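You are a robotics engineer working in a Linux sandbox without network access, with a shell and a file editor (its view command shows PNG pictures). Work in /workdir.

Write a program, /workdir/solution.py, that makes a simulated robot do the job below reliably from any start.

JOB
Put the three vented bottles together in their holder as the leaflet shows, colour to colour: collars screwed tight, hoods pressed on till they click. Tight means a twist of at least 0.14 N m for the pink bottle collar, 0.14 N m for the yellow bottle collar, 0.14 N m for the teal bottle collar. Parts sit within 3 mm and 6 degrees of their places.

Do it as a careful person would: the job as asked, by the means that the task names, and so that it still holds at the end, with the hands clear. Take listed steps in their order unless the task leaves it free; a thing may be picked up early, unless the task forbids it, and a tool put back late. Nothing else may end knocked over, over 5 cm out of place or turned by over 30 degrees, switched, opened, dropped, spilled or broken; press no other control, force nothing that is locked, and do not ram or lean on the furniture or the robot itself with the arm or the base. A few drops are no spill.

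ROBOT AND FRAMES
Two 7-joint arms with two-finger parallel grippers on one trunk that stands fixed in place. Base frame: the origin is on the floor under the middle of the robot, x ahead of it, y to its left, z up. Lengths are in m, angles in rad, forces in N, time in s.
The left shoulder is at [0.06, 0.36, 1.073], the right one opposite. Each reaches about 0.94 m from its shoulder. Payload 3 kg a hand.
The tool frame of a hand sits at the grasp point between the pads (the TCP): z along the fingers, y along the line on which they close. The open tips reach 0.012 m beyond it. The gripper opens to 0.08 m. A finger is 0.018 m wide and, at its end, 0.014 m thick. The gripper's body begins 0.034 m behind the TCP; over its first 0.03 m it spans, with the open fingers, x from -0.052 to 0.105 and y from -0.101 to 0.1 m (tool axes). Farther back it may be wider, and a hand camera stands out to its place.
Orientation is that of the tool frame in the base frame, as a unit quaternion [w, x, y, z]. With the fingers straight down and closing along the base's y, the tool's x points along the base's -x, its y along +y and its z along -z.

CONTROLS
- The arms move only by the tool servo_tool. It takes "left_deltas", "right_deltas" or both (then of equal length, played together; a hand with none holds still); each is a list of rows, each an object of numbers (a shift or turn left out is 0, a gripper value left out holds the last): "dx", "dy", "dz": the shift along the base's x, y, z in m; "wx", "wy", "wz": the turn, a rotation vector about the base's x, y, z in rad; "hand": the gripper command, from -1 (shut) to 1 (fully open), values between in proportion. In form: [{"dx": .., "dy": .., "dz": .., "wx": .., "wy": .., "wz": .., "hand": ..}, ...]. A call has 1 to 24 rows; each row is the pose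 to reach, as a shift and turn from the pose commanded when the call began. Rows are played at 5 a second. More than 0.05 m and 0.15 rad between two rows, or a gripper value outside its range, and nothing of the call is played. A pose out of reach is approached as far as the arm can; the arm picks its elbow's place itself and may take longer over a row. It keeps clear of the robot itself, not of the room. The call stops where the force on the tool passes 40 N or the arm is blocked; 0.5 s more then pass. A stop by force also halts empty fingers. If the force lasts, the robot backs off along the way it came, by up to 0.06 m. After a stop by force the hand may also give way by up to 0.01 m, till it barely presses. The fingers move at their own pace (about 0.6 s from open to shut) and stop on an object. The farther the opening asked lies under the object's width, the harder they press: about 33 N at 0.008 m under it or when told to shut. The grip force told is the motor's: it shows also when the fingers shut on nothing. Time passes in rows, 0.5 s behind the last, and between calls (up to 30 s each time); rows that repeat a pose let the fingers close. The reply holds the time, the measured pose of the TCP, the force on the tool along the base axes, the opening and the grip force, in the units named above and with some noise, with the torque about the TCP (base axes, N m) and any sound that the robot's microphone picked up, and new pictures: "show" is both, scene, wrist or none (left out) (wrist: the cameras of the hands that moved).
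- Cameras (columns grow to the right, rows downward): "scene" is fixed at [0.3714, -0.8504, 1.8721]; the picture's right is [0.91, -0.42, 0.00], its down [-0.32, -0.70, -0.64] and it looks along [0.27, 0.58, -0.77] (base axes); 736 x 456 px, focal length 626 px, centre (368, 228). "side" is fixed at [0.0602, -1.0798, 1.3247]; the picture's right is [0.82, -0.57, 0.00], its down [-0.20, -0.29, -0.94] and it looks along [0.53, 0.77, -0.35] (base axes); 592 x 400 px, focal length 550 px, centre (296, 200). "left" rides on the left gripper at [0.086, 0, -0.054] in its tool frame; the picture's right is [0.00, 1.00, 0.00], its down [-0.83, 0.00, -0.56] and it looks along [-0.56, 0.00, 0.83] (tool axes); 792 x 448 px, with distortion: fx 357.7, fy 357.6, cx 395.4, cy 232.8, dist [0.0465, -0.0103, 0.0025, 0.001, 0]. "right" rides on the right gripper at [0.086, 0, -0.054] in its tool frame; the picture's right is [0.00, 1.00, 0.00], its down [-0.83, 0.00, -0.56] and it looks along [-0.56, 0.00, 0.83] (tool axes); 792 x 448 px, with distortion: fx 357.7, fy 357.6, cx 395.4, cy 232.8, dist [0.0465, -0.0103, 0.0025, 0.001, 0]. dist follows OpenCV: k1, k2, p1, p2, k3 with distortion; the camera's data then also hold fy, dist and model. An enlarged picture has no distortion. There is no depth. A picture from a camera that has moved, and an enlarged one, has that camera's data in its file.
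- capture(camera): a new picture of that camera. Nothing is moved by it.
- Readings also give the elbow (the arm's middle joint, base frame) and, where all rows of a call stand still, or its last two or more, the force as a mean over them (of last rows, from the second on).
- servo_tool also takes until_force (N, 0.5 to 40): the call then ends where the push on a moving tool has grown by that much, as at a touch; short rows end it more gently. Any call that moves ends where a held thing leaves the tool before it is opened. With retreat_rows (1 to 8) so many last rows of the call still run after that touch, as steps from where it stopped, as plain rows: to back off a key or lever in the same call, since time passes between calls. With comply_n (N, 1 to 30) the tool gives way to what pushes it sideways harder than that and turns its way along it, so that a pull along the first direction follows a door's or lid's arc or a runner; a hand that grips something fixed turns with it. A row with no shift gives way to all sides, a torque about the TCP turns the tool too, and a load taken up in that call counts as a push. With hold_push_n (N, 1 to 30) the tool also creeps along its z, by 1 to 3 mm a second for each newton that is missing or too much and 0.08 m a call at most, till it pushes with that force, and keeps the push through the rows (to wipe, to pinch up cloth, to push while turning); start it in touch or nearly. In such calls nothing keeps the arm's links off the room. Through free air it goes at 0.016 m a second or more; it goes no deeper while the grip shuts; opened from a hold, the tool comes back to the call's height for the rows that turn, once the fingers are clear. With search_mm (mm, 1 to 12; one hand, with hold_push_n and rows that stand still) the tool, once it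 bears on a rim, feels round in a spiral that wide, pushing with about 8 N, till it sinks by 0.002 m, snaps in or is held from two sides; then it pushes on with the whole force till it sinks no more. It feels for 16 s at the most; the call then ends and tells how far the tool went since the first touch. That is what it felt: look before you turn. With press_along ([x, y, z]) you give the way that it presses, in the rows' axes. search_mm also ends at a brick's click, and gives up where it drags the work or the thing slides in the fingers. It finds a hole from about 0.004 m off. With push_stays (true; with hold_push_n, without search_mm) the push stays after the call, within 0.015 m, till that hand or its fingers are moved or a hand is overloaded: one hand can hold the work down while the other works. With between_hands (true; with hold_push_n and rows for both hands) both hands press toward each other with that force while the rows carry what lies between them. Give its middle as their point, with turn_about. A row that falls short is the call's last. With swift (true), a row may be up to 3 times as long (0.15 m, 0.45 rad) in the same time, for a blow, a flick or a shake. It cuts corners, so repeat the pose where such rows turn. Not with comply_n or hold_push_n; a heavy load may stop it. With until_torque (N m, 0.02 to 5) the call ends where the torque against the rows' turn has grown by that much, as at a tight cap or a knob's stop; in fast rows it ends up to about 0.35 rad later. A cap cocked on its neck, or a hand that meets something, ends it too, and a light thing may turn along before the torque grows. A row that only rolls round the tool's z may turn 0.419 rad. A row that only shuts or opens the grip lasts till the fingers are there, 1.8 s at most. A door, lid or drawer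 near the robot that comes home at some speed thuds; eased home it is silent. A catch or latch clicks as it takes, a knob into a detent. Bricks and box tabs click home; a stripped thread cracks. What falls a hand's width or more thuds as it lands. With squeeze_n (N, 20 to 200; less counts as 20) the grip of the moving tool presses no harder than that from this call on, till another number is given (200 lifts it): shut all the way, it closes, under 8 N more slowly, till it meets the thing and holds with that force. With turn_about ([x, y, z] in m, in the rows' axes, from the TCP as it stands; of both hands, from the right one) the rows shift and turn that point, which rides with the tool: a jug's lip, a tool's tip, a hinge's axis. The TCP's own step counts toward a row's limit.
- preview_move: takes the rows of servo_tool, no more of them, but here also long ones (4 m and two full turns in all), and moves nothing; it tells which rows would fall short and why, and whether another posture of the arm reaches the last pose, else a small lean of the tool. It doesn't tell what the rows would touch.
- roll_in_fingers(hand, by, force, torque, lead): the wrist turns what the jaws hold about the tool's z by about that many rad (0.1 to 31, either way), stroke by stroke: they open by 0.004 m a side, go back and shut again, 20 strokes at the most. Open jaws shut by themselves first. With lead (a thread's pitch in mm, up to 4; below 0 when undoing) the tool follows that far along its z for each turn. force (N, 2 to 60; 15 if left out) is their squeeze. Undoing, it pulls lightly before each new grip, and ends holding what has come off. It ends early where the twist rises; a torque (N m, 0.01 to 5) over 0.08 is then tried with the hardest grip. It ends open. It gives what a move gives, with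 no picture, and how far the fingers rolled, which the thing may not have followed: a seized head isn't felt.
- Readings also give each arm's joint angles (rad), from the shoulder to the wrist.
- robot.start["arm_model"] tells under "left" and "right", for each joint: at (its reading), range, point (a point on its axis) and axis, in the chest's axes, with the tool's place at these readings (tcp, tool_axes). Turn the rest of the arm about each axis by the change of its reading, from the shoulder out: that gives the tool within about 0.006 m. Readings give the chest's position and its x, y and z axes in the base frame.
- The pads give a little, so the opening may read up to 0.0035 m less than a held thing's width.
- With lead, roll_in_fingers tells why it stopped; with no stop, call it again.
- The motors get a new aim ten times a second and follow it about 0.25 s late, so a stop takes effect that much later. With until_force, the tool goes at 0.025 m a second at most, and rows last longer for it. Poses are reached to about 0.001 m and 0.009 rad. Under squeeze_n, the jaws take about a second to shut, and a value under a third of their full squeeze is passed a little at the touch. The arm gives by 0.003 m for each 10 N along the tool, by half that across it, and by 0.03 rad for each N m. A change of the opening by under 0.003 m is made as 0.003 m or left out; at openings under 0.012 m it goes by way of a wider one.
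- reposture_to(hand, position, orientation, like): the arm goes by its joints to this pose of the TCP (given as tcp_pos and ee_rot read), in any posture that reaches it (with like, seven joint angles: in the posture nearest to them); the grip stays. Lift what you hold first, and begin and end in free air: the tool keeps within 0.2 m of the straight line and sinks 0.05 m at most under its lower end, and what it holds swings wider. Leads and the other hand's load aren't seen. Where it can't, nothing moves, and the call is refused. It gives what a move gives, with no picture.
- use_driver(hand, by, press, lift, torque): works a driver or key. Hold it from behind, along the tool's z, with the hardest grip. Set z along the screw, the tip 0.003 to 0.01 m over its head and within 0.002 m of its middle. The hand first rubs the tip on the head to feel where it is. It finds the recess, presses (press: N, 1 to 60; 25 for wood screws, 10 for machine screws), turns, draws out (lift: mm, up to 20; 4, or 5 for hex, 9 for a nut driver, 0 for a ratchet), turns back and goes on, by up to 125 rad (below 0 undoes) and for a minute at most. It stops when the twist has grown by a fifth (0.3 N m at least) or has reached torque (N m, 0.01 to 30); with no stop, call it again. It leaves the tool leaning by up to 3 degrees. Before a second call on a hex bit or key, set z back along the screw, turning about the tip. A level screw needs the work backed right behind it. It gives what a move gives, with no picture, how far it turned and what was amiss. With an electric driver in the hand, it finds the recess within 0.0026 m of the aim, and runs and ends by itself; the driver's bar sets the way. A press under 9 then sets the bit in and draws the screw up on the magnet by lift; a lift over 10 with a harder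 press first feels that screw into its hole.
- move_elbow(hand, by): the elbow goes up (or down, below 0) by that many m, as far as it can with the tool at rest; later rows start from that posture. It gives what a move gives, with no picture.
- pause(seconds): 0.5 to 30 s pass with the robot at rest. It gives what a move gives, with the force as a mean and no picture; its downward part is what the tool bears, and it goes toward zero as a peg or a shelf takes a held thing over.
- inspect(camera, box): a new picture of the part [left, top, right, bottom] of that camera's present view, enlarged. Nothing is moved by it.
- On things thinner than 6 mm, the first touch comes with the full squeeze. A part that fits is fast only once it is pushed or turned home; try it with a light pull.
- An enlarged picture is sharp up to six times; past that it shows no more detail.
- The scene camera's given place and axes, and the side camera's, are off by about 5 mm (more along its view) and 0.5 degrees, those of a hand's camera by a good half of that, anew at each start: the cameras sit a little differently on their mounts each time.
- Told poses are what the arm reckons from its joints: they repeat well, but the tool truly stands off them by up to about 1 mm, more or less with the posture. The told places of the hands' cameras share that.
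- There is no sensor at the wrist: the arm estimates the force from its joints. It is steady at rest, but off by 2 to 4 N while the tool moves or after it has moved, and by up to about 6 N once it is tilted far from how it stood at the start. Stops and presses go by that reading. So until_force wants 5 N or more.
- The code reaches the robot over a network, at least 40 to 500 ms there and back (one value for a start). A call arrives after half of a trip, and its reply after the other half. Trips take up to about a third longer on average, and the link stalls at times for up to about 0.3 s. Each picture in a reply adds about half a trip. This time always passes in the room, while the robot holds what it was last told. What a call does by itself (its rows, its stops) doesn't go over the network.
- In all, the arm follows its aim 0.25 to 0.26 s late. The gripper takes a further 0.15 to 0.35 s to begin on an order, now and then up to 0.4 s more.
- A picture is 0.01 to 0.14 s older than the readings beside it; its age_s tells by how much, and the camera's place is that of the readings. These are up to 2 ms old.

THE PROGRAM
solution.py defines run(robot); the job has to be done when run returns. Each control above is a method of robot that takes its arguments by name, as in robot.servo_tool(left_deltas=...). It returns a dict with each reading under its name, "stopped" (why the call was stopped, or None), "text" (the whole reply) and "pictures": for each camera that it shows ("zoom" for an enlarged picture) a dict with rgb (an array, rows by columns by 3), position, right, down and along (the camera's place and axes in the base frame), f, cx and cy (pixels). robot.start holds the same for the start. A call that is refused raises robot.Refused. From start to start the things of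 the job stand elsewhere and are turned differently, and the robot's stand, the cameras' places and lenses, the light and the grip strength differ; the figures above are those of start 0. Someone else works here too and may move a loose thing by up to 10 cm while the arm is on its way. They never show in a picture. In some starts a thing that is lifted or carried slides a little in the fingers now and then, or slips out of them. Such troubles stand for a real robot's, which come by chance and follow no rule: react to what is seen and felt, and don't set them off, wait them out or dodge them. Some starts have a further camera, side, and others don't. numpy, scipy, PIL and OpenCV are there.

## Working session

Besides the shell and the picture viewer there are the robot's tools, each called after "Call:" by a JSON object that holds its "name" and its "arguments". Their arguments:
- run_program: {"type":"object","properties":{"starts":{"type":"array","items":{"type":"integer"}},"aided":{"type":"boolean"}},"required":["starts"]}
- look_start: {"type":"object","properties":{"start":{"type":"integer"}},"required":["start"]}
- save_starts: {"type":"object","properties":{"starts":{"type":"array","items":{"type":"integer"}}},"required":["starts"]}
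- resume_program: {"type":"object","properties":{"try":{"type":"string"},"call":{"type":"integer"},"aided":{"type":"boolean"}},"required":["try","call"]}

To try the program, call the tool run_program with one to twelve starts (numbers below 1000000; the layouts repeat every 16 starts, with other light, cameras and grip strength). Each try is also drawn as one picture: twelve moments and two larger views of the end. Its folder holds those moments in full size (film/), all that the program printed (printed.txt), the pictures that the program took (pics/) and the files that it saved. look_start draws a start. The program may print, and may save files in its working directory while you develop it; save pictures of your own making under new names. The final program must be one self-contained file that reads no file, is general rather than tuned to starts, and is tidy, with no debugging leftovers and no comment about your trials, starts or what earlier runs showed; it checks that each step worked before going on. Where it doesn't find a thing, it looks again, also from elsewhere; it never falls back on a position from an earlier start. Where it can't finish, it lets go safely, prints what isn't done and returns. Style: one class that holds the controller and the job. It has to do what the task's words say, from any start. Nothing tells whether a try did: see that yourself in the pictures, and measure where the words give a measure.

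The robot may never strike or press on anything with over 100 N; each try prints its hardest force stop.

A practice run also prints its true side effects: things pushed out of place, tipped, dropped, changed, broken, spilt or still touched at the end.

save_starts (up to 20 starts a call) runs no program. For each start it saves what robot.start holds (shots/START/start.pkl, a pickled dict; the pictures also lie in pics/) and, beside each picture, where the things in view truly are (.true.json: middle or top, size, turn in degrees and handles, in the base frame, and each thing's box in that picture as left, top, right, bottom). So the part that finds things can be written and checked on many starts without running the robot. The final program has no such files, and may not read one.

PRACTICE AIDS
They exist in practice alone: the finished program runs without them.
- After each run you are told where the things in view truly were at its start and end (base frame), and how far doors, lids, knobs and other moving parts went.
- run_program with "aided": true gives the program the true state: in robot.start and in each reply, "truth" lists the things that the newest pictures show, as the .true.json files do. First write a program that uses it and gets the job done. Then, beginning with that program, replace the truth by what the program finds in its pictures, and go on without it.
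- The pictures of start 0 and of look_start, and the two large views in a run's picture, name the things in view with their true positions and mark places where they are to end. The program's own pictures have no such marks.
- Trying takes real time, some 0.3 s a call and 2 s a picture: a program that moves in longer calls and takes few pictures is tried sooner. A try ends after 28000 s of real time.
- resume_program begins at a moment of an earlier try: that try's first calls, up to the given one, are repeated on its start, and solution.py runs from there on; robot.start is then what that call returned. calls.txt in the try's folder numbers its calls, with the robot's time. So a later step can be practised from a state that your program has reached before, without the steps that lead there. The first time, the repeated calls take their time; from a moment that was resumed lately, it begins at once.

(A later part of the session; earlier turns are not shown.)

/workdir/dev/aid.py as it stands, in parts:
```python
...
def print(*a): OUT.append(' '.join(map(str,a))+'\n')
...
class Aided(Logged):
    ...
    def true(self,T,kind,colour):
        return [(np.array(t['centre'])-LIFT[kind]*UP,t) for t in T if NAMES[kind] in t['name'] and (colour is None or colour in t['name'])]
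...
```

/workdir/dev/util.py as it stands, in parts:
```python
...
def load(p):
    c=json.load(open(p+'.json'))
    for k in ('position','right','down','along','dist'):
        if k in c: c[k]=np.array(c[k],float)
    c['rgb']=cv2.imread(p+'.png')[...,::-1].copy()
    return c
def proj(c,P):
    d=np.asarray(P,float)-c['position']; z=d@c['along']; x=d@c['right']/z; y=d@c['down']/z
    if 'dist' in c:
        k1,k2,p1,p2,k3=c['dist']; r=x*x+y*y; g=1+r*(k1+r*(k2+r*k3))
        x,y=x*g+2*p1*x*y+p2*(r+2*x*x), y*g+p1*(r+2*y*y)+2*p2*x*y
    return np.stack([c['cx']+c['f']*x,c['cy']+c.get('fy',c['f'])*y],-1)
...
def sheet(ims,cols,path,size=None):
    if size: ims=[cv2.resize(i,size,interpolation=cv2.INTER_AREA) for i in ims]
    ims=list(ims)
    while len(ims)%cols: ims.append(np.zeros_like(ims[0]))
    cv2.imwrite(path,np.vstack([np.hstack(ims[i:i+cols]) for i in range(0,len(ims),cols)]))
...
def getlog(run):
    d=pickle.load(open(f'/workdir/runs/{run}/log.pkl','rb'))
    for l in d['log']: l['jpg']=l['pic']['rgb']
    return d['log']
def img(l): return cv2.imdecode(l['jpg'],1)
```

```bash
cd /workdir; cat runs/011*/out.txt | sed 's/np.float64//g' | cut -c1-420
```

```text
bottle 0.074 30 [(0.0394, 30.2, 0, 0), (0.0392, 30.0, 0, 0), (0.039, 30.2, 0, 0), (0.0392, 30.2, 0, 0), (0.039, 29.5, 0, 0), (0.0386, 30.2, 0, 0), (0.039, 30.2, 0, 0), (0.0392, 30.6, 0, 0), (0.0386, 30.6, 0, 0), (0.039, 30.2, 0, 0), (0.0387, 30.2, 0, 0), (0.039, 30.2, 0, 0)]
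bottle 0.074 20 [(0.0387, 20.1, 0, 0), (0.0386, 20.5, 0, 0), (0.0387, 19.9, 0, 0), (0.039, 19.8, 0, 0), (0.0394, 20.0, 0, 0), (0.039, 20.1, 0, 0), (0.0394, 19.9, 0, 0), (0.0389, 20.2, 0, 0)]
[290] !! left [0.5865, 0.4448, 0.7666] 0.0646 [] row 3 (left hand): the force on the tool passed its limit at 40 N (the readings
[307] !! left [0.587, 0.4431, 0.7667] 0.0456 [] row 5 (left hand): the force on the tool passed its limit at 40 N (the readings
[316] !! left [0.587, 0.4444, 0.7664] 0.0637 [] row 3 (left hand): the force on the tool passed its limit at 40 N (the readings
[320] !! left [0.5871, 0.444, 0.7664] 0.0454 [] row 5 (left hand): the force on the tool passed its limit at 40 N (the readings
[328] !! left [0.5873, 0.4425, 0.7665] 0.0645 [] row 3 (left hand): the force on the tool passed its limit at 40 N (the readings
hood 0.006 200 [(0.0461, 33.9, 0, 0), (0.0462, 31.5, 0, 0), (0.0454, 34.2, 0, 0), (0.0461, 33.1, 0, 0), (0.0459, 33.3, 0, 0), (0.0454, 33.3, 0, 0), (0.0458, 33.4, 0, 0), (0.0461, 33.7, 0, 0)]
bottle 0.05 20 [(0.0498, 20.1, 0, 0), (0.0506, 20.0, 0, 0), (0.0494, 18.8, 0, 0), (0.0506, 19.7, 0, 0), (0.0506, 19.8, 0, 0), (0.0498, 18.1, 0, 0), (0.0504, 20.0, 0, 0), (0.0506, 19.8, 0, 0), (0.0498, 20.2, 0, 0), (0.0509, 20.7, 0, 0), (0.0498, 20.1, 0, 0), (0.0499, 20.5, 0, 0)]
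  free attempt 1 True 1
[556] push F[-0.2, -0.7, 1.4] Tz0.03 p[0.6063, 0.3466, 0.8058] o0.0677 g0.0 TOUCH
  free attempt 2 True 1
[562] push F[-4.5, -2.2, 23.9] Tz-0.25 p[0.6075, 0.3452, 0.8052] o0.0682 g1.6 
  free attempt 3 True 2
  free attempt 4 True 1
bottle 0.05 30 [(0.0498, 30.4, 0, 0), (0.0502, 30.5, 0, 0), (0.0507, 30.3, 0, 0), (0.0506, 30.6, 31, 1)]
bottle 0.074 30 [(0.0392, 27.5, 0, 0), (0.0389, 28.0, 0, 0), (0.0392, 28.1, 0, 0), (0.0392, 28.1, 0, 0), (0.0389, 27.7, 0, 0), (0.0389, 29.0, 0, 0), (0.0385, 28.0, 0, 0), (0.0389, 28.2, 0, 0), (0.0389, 28.5, 0, 0), (0.0392, 27.7, 0, 0), (0.0385, 28.4, 0, 0), (0.0392, 27.9, 0, 0)]
bottle 0.074 20 [(0.0389, 17.6, 0, 0), (0.0389, 18.3, 0, 0), (0.0389, 18.0, 0, 0), (0.0389, 17.8, 0, 0), (0.0392, 17.4, 0, 0), (0.0389, 17.7, 0, 0), (0.0392, 16.8, 0, 0), (0.0389, 17.5, 0, 0)]
[211] !! left [0.453, 0.3746, 0.766] 0.0455 [] row 5 (left hand): the force on the tool passed its limit at 40 N (the readings
[218] !! left [0.4524, 0.376, 0.7658] 0.0636 [] row 3 (left hand): the force on the tool passed its limit at 40 N (the readings
[221] !! left [0.4514, 0.3756, 0.7662] 0.0455 [] row 5 (left hand): the force on the tool passed its limit at 40 N (the readings
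[228] !! left [0.4512, 0.3752, 0.766] 0.0636 [] row 3 (left hand): the force on the tool passed its limit at 40 N (the readings
[232] !! left [0.4504, 0.3746, 0.7662] 0.0459 [] row 5 (left hand): the force on the tool passed its limit at 40 N (the readings
[240] !! left [0.4488, 0.3736, 0.7662] 0.0636 [] row 3 (left hand): the force on the tool passed its limit at 40 N (the readings
[243] !! left [0.4493, 0.3737, 0.7661] 0.0462 [] row 5 (left hand): the force on the tool passed its limit at 40 N (the readings
[254] !! left [0.4483, 0.3741, 0.7665] 0.0459 [] row 5 (left hand): the force on the tool passed its limit at 40 N (the readings
[259] !! left [0.4473, 0.3735, 0.7663] 0.0636 [] row 3 (left hand): the force on the tool passed its limit at 40 N (the readings
[263] !! left [0.4455, 0.3735, 0.766] 0.0451 [] row 5 (left hand): the force on the tool passed its limit at 40 N (the readings
[268] !! left [0.4438, 0.3741, 0.7663] 0.0644 [] row 3 (left hand): the force on the tool passed its limit at 40 N (the readings
hood 0.006 200 [(0.0459, 35.6, 0, 0), (0.0462, 35.3, 0, 0), (0.0455, 34.6, 0, 0), (0.0459, 35.7, 0, 0), (0.0462, 35.8, 0, 0), (0.0459, 35.4, 0, 0), (0.0451, 35.3, 0, 0), (0.0451, 35.8, 0, 0)]
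  free attempt 1 True 2
[298] push F[-0.6, -1.3, 0.4] Tz-0.02 p[0.4598, 0.2887, 0.8055] o0.0681 g0.1 TOUCH
  free attempt 2 True 2
[302] push F[-0.6, 0.8, 1.6] Tz0.15 p[0.46, 0.2888, 0.8052] o0.0681 g0.2 TOUCH
  free attempt 3 True 2
  free attempt 4 True 1
bottle 0.05 20 [(0.05, 17.0, 31, 2)]
```

```bash
cd /workdir; python3 -c "
import sys; sys.path.insert(0,'dev')
from util import *
ims=[]
for s in range(16):
    for h in ('left','right'):
        ims.append(cv2.imread(f'shots/{s}/pics/000_{h}.png'))
sheet(ims,6,'/tmp/v/a.png',(264,149))
import pickle
d=pickle.load(open('shots/3/start.pkl','rb'))
print({k:(v if k!='rgb' else v.shape) for k,v in d['pictures']['left'].items()})
print(d.keys())
"; ls shots/3/pics
```

```text
{'position': array([0.4384, 0.2384, 1.1333]), 'right': array([4.0e-04, 1.0e+00, 1.4e-03]), 'down': array([ 0.8265, -0.0011,  0.5629]), 'along': array([ 0.5629,  0.0009, -0.8265]), 'f': 357.7, 'cx': 395.4, 'cy': 232.8, 'fy': 357.6, 'dist': array([ 0.0465, -0.0103,  0.0025,  0.001 ,  0.    ]), 'model': 'radial', 'age_s': 0.038, 'rgb': (448, 792, 3)}
dict_keys(['stopped', 'text', 'clock', 'left_tcp_pos', 'left_ee_rot', 'left_wrist_force', 'left_ft_torque', 'left_opening', 'left_grasp_force', 'left_joint angles', 'left_elbow', 'right_tcp_pos', 'right_ee_rot', 'right_wrist_force', 'right_ft_torque', 'right_opening', 'right_grasp_force', 'right_joint angles', 'right_elbow', 'chest position', 'chest axes', 'pictures', 'arm_model'])
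000_left.json
000_left.png
000_left.true.json
000_right.json
000_right.png
000_right.true.json
000_scene.json
000_scene.png
000_scene.true.json
000_side.json
000_side.png
000_side.true.json
```

View /tmp/v/a.png

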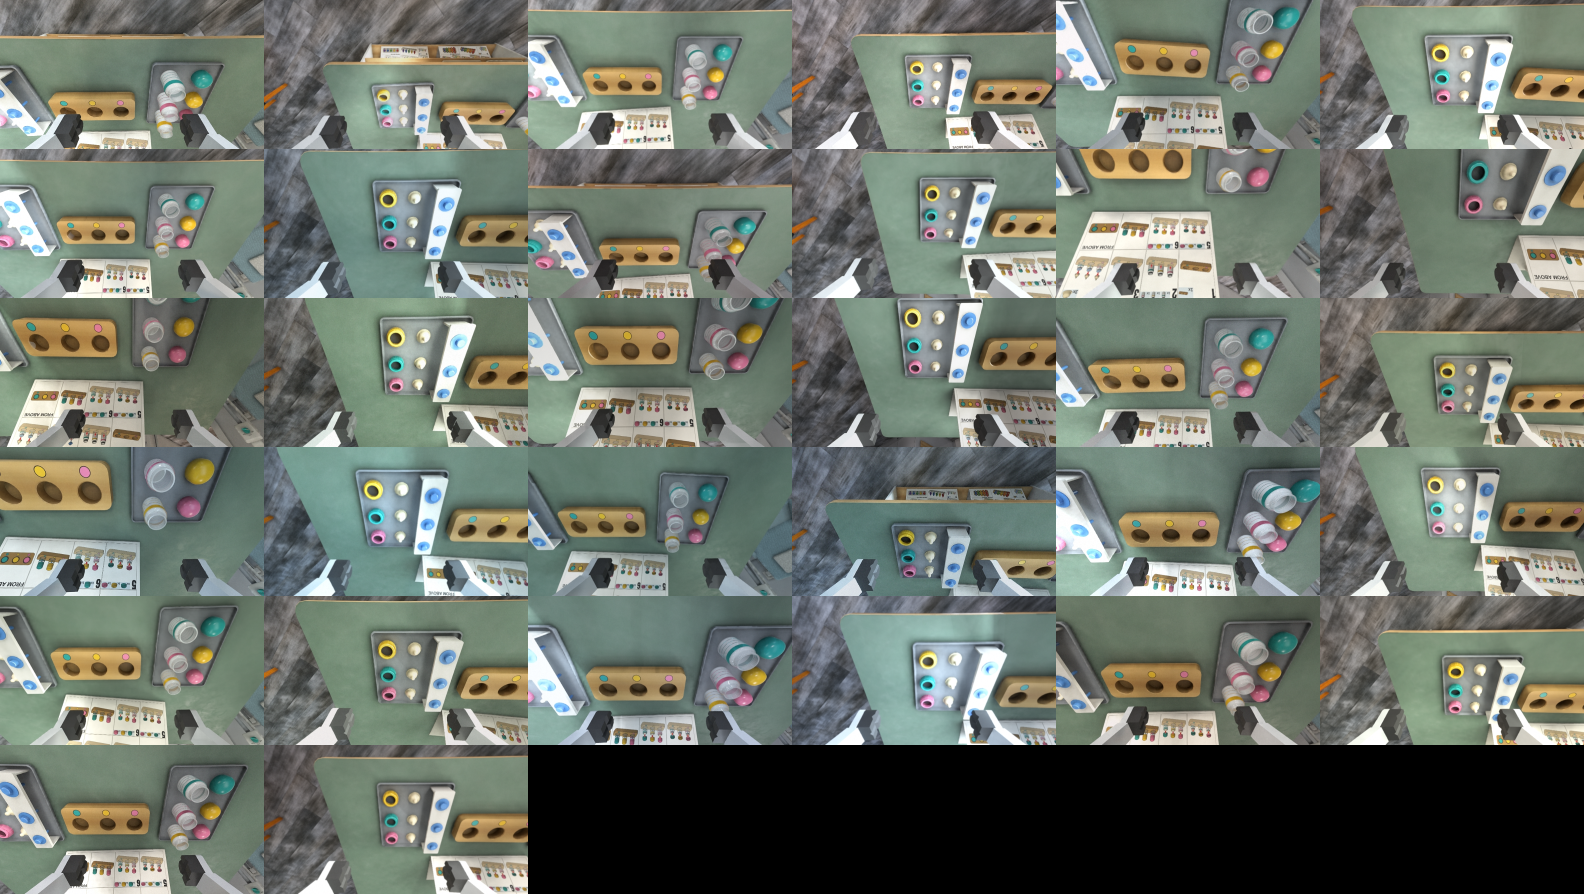

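```bash
cd /workdir; cat > dev/colstat.py <<'EOF'
import sys; sys.path.insert(0,'dev')
from util import *
import pickle,glob
def tablecol(rgb):
    s=rgb[::4,::4].reshape(-1,3).astype(float)+1
    g=np.log(s[:,1])-0.5*np.log(s[:,0]*s[:,2])
    m=(g>0.08)&(g<0.33)&(s[:,1]>50)&(s[:,1]<245)&(np.abs(np.log(s[:,0]/s[:,2]))<0.4)
    return np.median(s[m],0),m.mean()
for run in ('009_start1','010_start12','010_start2','010_start10','010_start13'):
    L=getlog(run)
    for h in ('left','right'):
        t=np.array([np.r_[tablecol(img(l)[...,::-1])] for l in L if l['hand']==h])
        c=np.log(t[:,[0,2]]/t[:,[1]])
        print(run,h,len(t),'G',t[:,1].min(),t[:,1].max(),'r/g',c[:,0].mean().round(3),c[:,0].std().round(3),'b/g',c[:,1].mean().round(3),c[:,1].std().round(3),'frac',t[:,3].min().round(2))
for s in range(16):
    d=pickle.load(open(f'shots/{s}/start.pkl','rb'))
    print(s,[ (tablecol(d['pictures'][h]['rgb'])[0].round().astype(int).tolist()) for h in ('left','right')],d['pictures']['left']['f'],d['pictures']['right']['f'],d['pictures']['right']['rgb'].shape)
EOF
python3 dev/colstat.py
```

```text
009_start1 left 64 G 102.0 147.0 r/g -0.146 0.012 b/g -0.135 0.007 frac 0.16
009_start1 right 30 G 105.0 152.0 r/g -0.129 0.006 b/g -0.128 0.006 frac 0.2
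010_start12 left 40 G 106.0 142.0 r/g -0.161 0.008 b/g -0.164 0.005 frac 0.28
010_start12 right 32 G 111.0 162.0 r/g -0.167 0.01 b/g -0.169 0.006 frac 0.22
010_start2 left 28 G 87.0 136.0 r/g -0.155 0.009 b/g -0.126 0.008 frac 0.24
010_start2 right 24 G 110.0 142.0 r/g -0.119 0.012 b/g -0.16 0.008 frac 0.19
010_start10 left 15 G 104.0 131.0 r/g -0.231 0.007 b/g -0.092 0.008 frac 0.11
010_start10 right 33 G 106.0 142.0 r/g -0.258 0.017 b/g -0.065 0.015 frac 0.13
010_start13 left 24 G 85.0 125.0 r/g -0.191 0.013 b/g -0.06 0.008 frac 0.24
010_start13 right 8 G 125.0 142.0 r/g -0.198 0.012 b/g -0.051 0.005 frac 0.28
0 [[113, 129, 111], [125, 140, 122]] 357.7 357.7 (448, 792, 3)
1 [[127, 146, 128], [125, 142, 124]] 357.7 357.7 (448, 792, 3)
2 [[113, 132, 115], [135, 157, 136]] 357.7 357.7 (448, 792, 3)
3 [[122, 141, 122], [110, 140, 129]] 357.7 357.7 (448, 792, 3)
4 [[118, 134, 118], [127, 151, 134]] 357.7 357.7 (448, 792, 3)
5 [[114, 131, 114], [108, 125, 107]] 357.7 357.7 (448, 792, 3)
6 [[91, 102, 85], [122, 148, 123]] 357.7 357.7 (448, 792, 3)
7 [[99, 116, 102], [112, 136, 120]] 357.7 357.7 (448, 792, 3)
8 [[108, 128, 114], [122, 138, 115]] 357.7 357.7 (448, 792, 3)
9 [[94, 116, 106], [111, 145, 136]] 357.7 357.7 (448, 792, 3)
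10 [[91, 114, 105], [93, 122, 116]] 357.7 357.7 (448, 792, 3)
11 [[110, 131, 121], [122, 143, 122]] 357.7 357.7 (448, 792, 3)
12 [[114, 134, 114], [117, 138, 117]] 357.7 357.7 (448, 792, 3)
13 [[104, 126, 119], [134, 168, 160]] 357.7 357.7 (448, 792, 3)
14 [[100, 112, 95], [124, 144, 120]] 357.7 357.7 (448, 792, 3)
15 [[110, 126, 110], [117, 136, 116]] 357.7 357.7 (448, 792, 3)
```

```bash
cd /workdir; cat > dev/colstat2.py <<'EOF'
import sys; sys.path.insert(0,'dev')
from util import *
import pickle,glob
def tablecol(rgb):
    s=rgb[::4,::4].reshape(-1,3).astype(float)+1
    g=np.log(s[:,1])-0.5*np.log(s[:,0]*s[:,2])
    m=(g>0.08)&(g<0.33)&(s[:,1]>50)&(s[:,1]<245)&(np.abs(np.log(s[:,0]/s[:,2]))<0.4)
    return np.median(s[m],0)
def bal(rgb):
    t=tablecol(rgb); g=np.array([.86,1,.865])/t*t[1]
    f=rgb*g
    k=np.clip((rgb.max(-1,keepdims=True)-235)/20.,0,1)
    return (f*(1-k)+rgb*k).astype(np.float32), t[1]
S={}
th=np.linspace(0,6.28,24)
def add(name,c,f,tv,C,rings):
    P=np.concatenate([np.array(C)+np.c_[r*np.cos(th),r*np.sin(th),z+0*th] for r,z in rings])
    if ((P-c['position'])@c['along']).min()<0.05: return
    uv=proj(c,P); m=np.zeros(f.shape[:2],np.uint8); cv2.fillConvexPoly(m,cv2.convexHull(uv.astype(np.int32)),1); m[330:]=0
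    p=f[m>0]
    if len(p)>10: S.setdefault(name,[]).append(np.c_[p,np.full(len(p),tv)][np.random.randint(0,len(p),60)])
def do(c,T):
    f,tv=bal(c['rgb'])
    for t in T:
        n=t['name']; C=t['centre']
        if C[2]>0.8 and 'teat' not in n: continue
        if 'hood' in n: add(n.split()[0],c,f,tv,C,[(0.019,-0.01),(0.014,0.008)])
        if 'teat' in n and np.linalg.norm(np.array(C)[:2]-c['position'][:2])<0.3 and abs(C[1]-c['position'][1])<0.1 and C[2]<0.77: add('teat',c,f,tv,C,[(0.012,-0.012),(0.008,-0.002)]); add('tray',c,f,tv,np.array(C)+[0.042,-0.04,-0.017],[(0.006,0)])
        if 'vent tube' in n: add('blue',c,f,tv,C,[(0.012,0.02)]); add('rack',c,f,tv,np.array(C)+[0.03,0,0.017],[(0.005,0)])
        if 'holder' in n:
            for y in (-.045,.045): add('wood',c,f,tv,np.array(C)+[-0.03,y,0.018],[(0.012,0)])
            for y in (-.045,.045,.1): add('table',c,f,tv,np.array(C)+[-0.1,y,-0.018],[(0.03,0)])
            a=np.radians(t['yaw']+90)
            for nm,y in (('pinkdot',.09),('yellowdot',0),('tealdot',-.09)): add(nm,c,f,tv,np.array(C)+[-0.032-y*a,y-.032*a,0.018],[(0.005,0)])
for s in range(16):
    d=pickle.load(open(f'shots/{s}/start.pkl','rb'))
    for h in ('left','right'):
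        T=json.load(open(f'shots/{s}/pics/000_{h}.true.json')); T=T if isinstance(T,list) else T[list(T)[0]]
        do(d['pictures'][h],T)
for run in ('009_start1','010_start12','010_start2','010_start10','010_start13'):
    for l in getlog(run)[::2]:
        if l['hand']!='scene' and l['opening']>0.025: c=dict(l['pic']); c['rgb']=img(l)[...,::-1]; do(c,l['truth'])
out=np.full((900,1440,3),255,np.uint8)
cols=dict(pink=(200,0,255),yellow=(0,200,230),teal=(160,160,0),teat=(0,0,0),tray=(150,150,150),blue=(255,0,0),rack=(0,0,255),wood=(0,80,160),table=(0,200,0),pinkdot=(120,0,150),yellowdot=(0,130,130),tealdot=(90,90,0))
for n,v in S.items():
    v=np.concatenate(v); hsv=cv2.cvtColor((v[None,:,:3]/255).astype(np.float32),cv2.COLOR_RGB2HSV)[0]
    q=lambda a:np.percentile(a,[3,15,50,85,97]).round(2)
    print(n,len(v),'H',q(hsv[:,0]).round(),'S',q(hsv[:,1]),'V',q(hsv[:,2]*255/v[:,3]))
    for h,s,_ in hsv[:3000]: cv2.circle(out,(int(h*4),int(899-s*899)),1,cols[n],-1)
cv2.imwrite('/tmp/v/a.png',cv2.resize(out,None,fx=.8,fy=.8,interpolation=cv2.INTER_AREA))
EOF
python3 dev/colstat2.py
```

```text
Traceback (most recent call last):
  File "/workdir/dev/colstat2.py", line 39, in <module>
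    do(d['pictures'][h],T)
    ~~^^^^^^^^^^^^^^^^^^^^
  File "/workdir/dev/colstat2.py", line 24, in do
    for t in T:
             ^
TypeError: 'float' object is not iterable
```

```bash
cd /workdir; head -c 500 shots/3/pics/000_left.true.json; echo; sed -i "s/T=T if isinstance(T,list) else T\[list(T)\[0\]\]/T=[v for v in T.values() if isinstance(v,list)][0]/" dev/colstat2.py; python3 dev/colstat2.py
```

```text
{"time_s": 0.0, "things": [{"name": "bamboo bottle holder", "centre": [0.711, 0.113, 0.758], "size": [0.275, 0.105, 0.036], "yaw": -90.0, "tilt": 0, "foot_top_z": [0.74, 0.776], "box": [169, 202, 404, 286]}, {"name": "pink vented bottle", "centre": [0.681, 0.353, 0.787], "size": [0.051, 0.05, 0.086], "yaw": -90.0, "tilt": 0, "foot_top_z": [0.744, 0.83], "box": [465, 202, 521, 275]}, {"name": "blue vent tube", "centre": [0.596, -0.112, 0.78], "size": [0.038, 0.038, 0.061], "yaw": -90.0, "tilt": 0
wood 14760 H [34. 35. 38. 40. 44.] S [0.36 0.42 0.49 0.53 0.55] V [1.06 1.29 1.46 1.61 1.77]
table 17580 H [ 83. 103. 120. 160. 169.] S [0.11 0.13 0.15 0.19 0.23] V [0.76 0.88 1.   1.09 1.2 ]
pinkdot 6180 H [ 33. 326. 338. 343. 345.] S [0.28 0.34 0.38 0.43 0.46] V [0.95 1.59 1.74 1.89 2.19]
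yellowdot 7200 H [39. 44. 46. 49. 52.] S [0.48 0.62 0.71 0.79 0.8 ] V [0.92 1.52 1.73 1.86 2.03]
tealdot 6660 H [ 82. 173. 177. 183. 185.] S [0.3  0.45 0.67 0.71 0.73] V [0.82 1.09 1.24 1.39 1.55]
blue 9360 H [107. 201. 212. 215. 217.] S [0.15 0.4  0.55 0.63 0.68] V [0.99 1.19 1.5  1.81 1.98]
rack 7920 H [  0.  38.  69. 200. 220.] S [0.   0.02 0.05 0.09 0.35] V [1.31 1.51 1.67 1.81 1.98]
yellow 2760 H [ 35.  42.  45.  77. 243.] S [0.1  0.41 0.72 0.8  0.83] V [0.66 0.97 1.42 1.7  1.83]
teal 2520 H [ 34. 114. 176. 183. 213.] S [0.05 0.15 0.59 0.71 0.74] V [0.66 0.85 1.11 1.39 1.77]
pink 3420 H [ 33. 314. 341. 344. 347.] S [0.11 0.33 0.44 0.47 0.49] V [0.82 1.02 1.37 1.7  1.88]
teat 4020 H [ 26.  40.  49.  86. 112.] S [0.   0.06 0.15 0.24 0.28] V [1.11 1.34 1.62 1.79 1.92]
tray 4020 H [ 44. 150. 202. 212. 230.] S [0.01 0.03 0.07 0.21 0.24] V [0.74 0.95 1.11 1.32 1.55]
```

View /tmp/v/a.png

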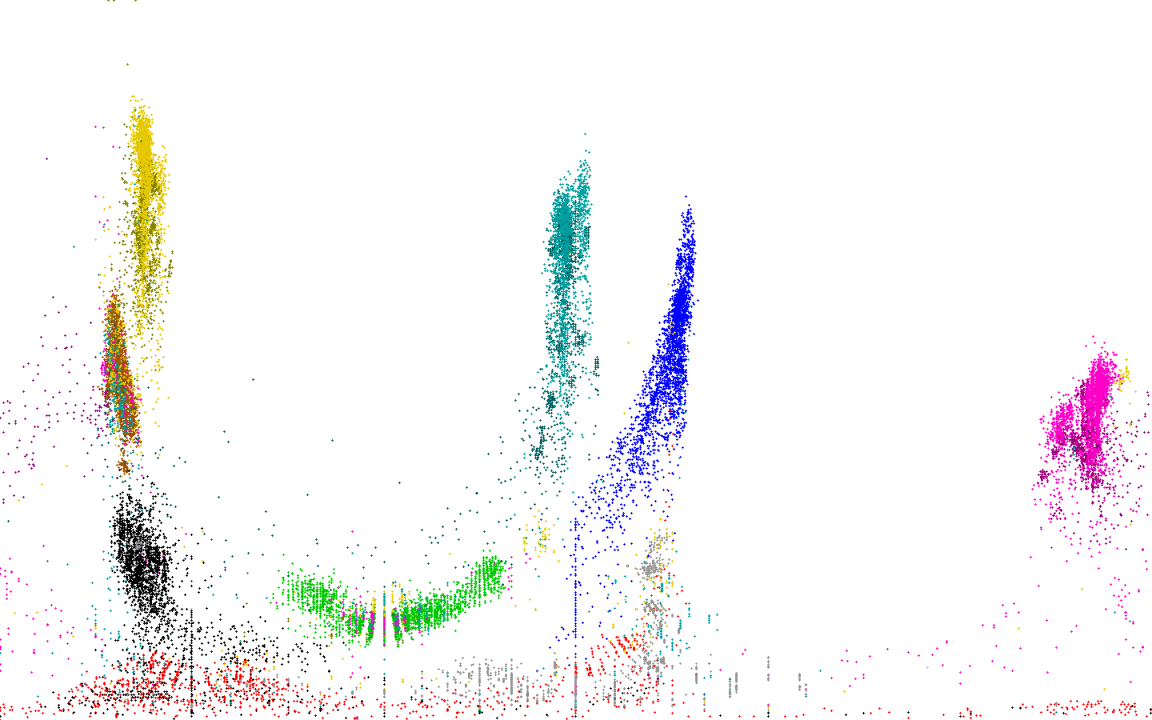

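```bash
cd /workdir; cat > /tmp/v/t.py <<'EOF'
exec(open('dev/colstat2.py').read().split('S={}')[0])
ims=[]
for s,h in ((3,'right'),(9,'right'),(10,'right'),(13,'right'),(6,'right'),(11,'right')):
    d=pickle.load(open(f'shots/{s}/start.pkl','rb')); f,tv=bal(d['pictures'][h]['rgb'])
    ims.append(np.clip(f[...,::-1],0,255).astype(np.uint8))
sheet(ims,2,'/tmp/v/a.png')
EOF
python3 /tmp/v/t.py
```

```text
(no output)
```

View /tmp/v/a.png

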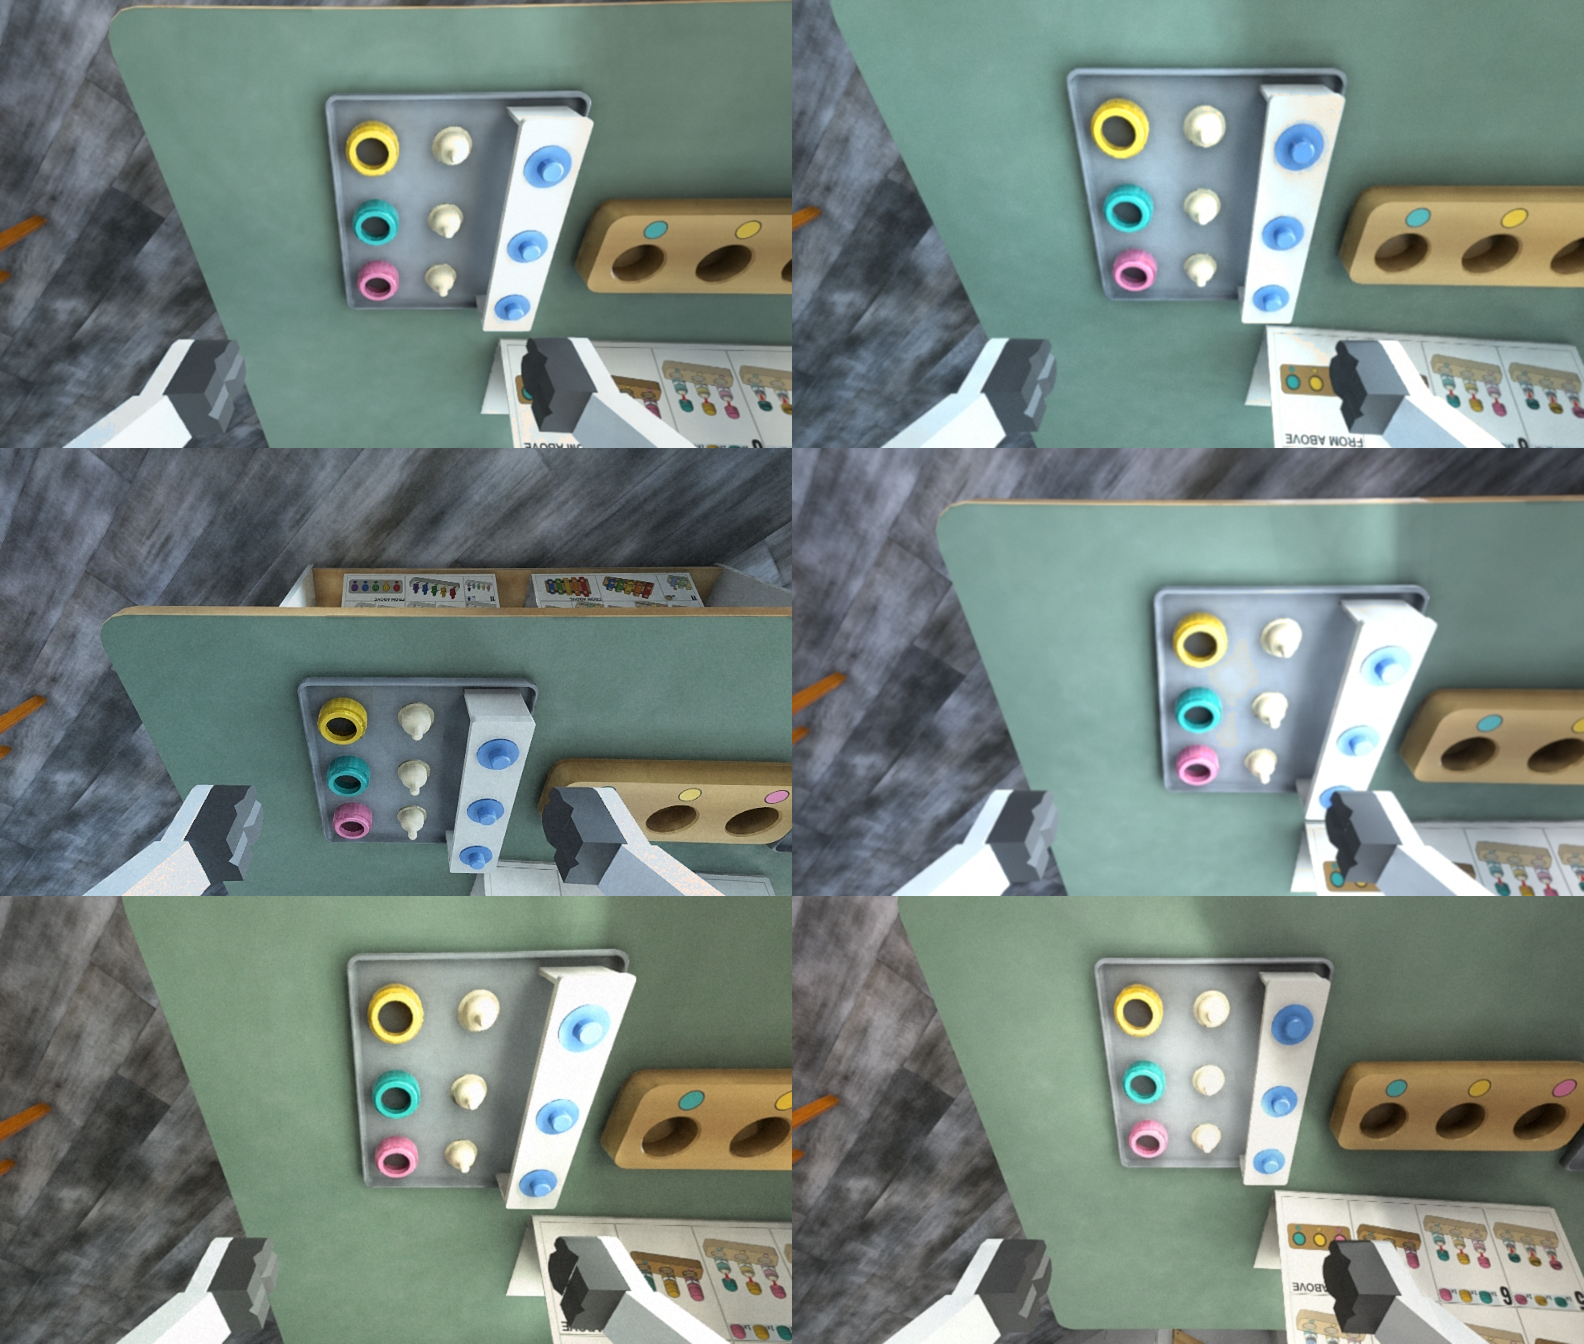

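```bash
cd /workdir; sed -i 's/rgb.max(-1,keepdims=True)-235/rgb.max(-1,keepdims=True)-235./' dev/colstat2.py; python3 dev/colstat2.py; python3 - <<'EOF'
import cv2
a=cv2.imread('/tmp/v/a.png'); cv2.imwrite('/tmp/v/a.png',cv2.resize(a,None,fx=.75,fy=.75,interpolation=cv2.INTER_AREA))
EOF
```

```text
wood 14760 H [34. 35. 37. 38. 39.] S [0.44 0.47 0.5  0.53 0.55] V [1.08 1.31 1.48 1.64 1.78]
table 17580 H [ 91. 107. 119. 127. 138.] S [0.12 0.13 0.14 0.16 0.17] V [0.76 0.88 1.   1.09 1.2 ]
pinkdot 6180 H [ 32. 337. 340. 342. 345.] S [0.3  0.36 0.4  0.43 0.45] V [0.95 1.62 1.79 1.92 2.18]
yellowdot 7200 H [39. 43. 45. 47. 48.] S [0.52 0.64 0.73 0.79 0.8 ] V [0.97 1.58 1.76 1.9  2.06]
tealdot 6660 H [ 99. 173. 176. 177. 178.] S [0.28 0.45 0.66 0.69 0.71] V [0.85 1.07 1.23 1.37 1.5 ]
blue 9360 H [ 85. 201. 212. 214. 216.] S [0.14 0.4  0.55 0.6  0.64] V [0.97 1.17 1.49 1.8  1.97]
rack 7920 H [  0.  38.  57. 157. 217.] S [0.   0.02 0.05 0.07 0.41] V [1.33 1.49 1.66 1.81 1.98]
yellow 2760 H [ 34.  42.  45.  47. 284.] S [0.04 0.44 0.73 0.81 0.83] V [0.7  0.96 1.45 1.7  1.84]
teal 2520 H [ 35. 106. 175. 177. 205.] S [0.03 0.14 0.58 0.7  0.73] V [0.65 0.83 1.11 1.4  1.71]
pink 3420 H [ 33. 338. 342. 345. 349.] S [0.11 0.35 0.45 0.47 0.49] V [0.81 1.03 1.4  1.71 1.9 ]
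teat 4020 H [28. 37. 42. 51. 84.] S [0.   0.07 0.22 0.26 0.28] V [1.13 1.39 1.64 1.82 1.96]
tray 4020 H [ 38. 157. 194. 215. 242.] S [0.01 0.02 0.03 0.06 0.13] V [0.72 0.94 1.09 1.29 1.56]
```

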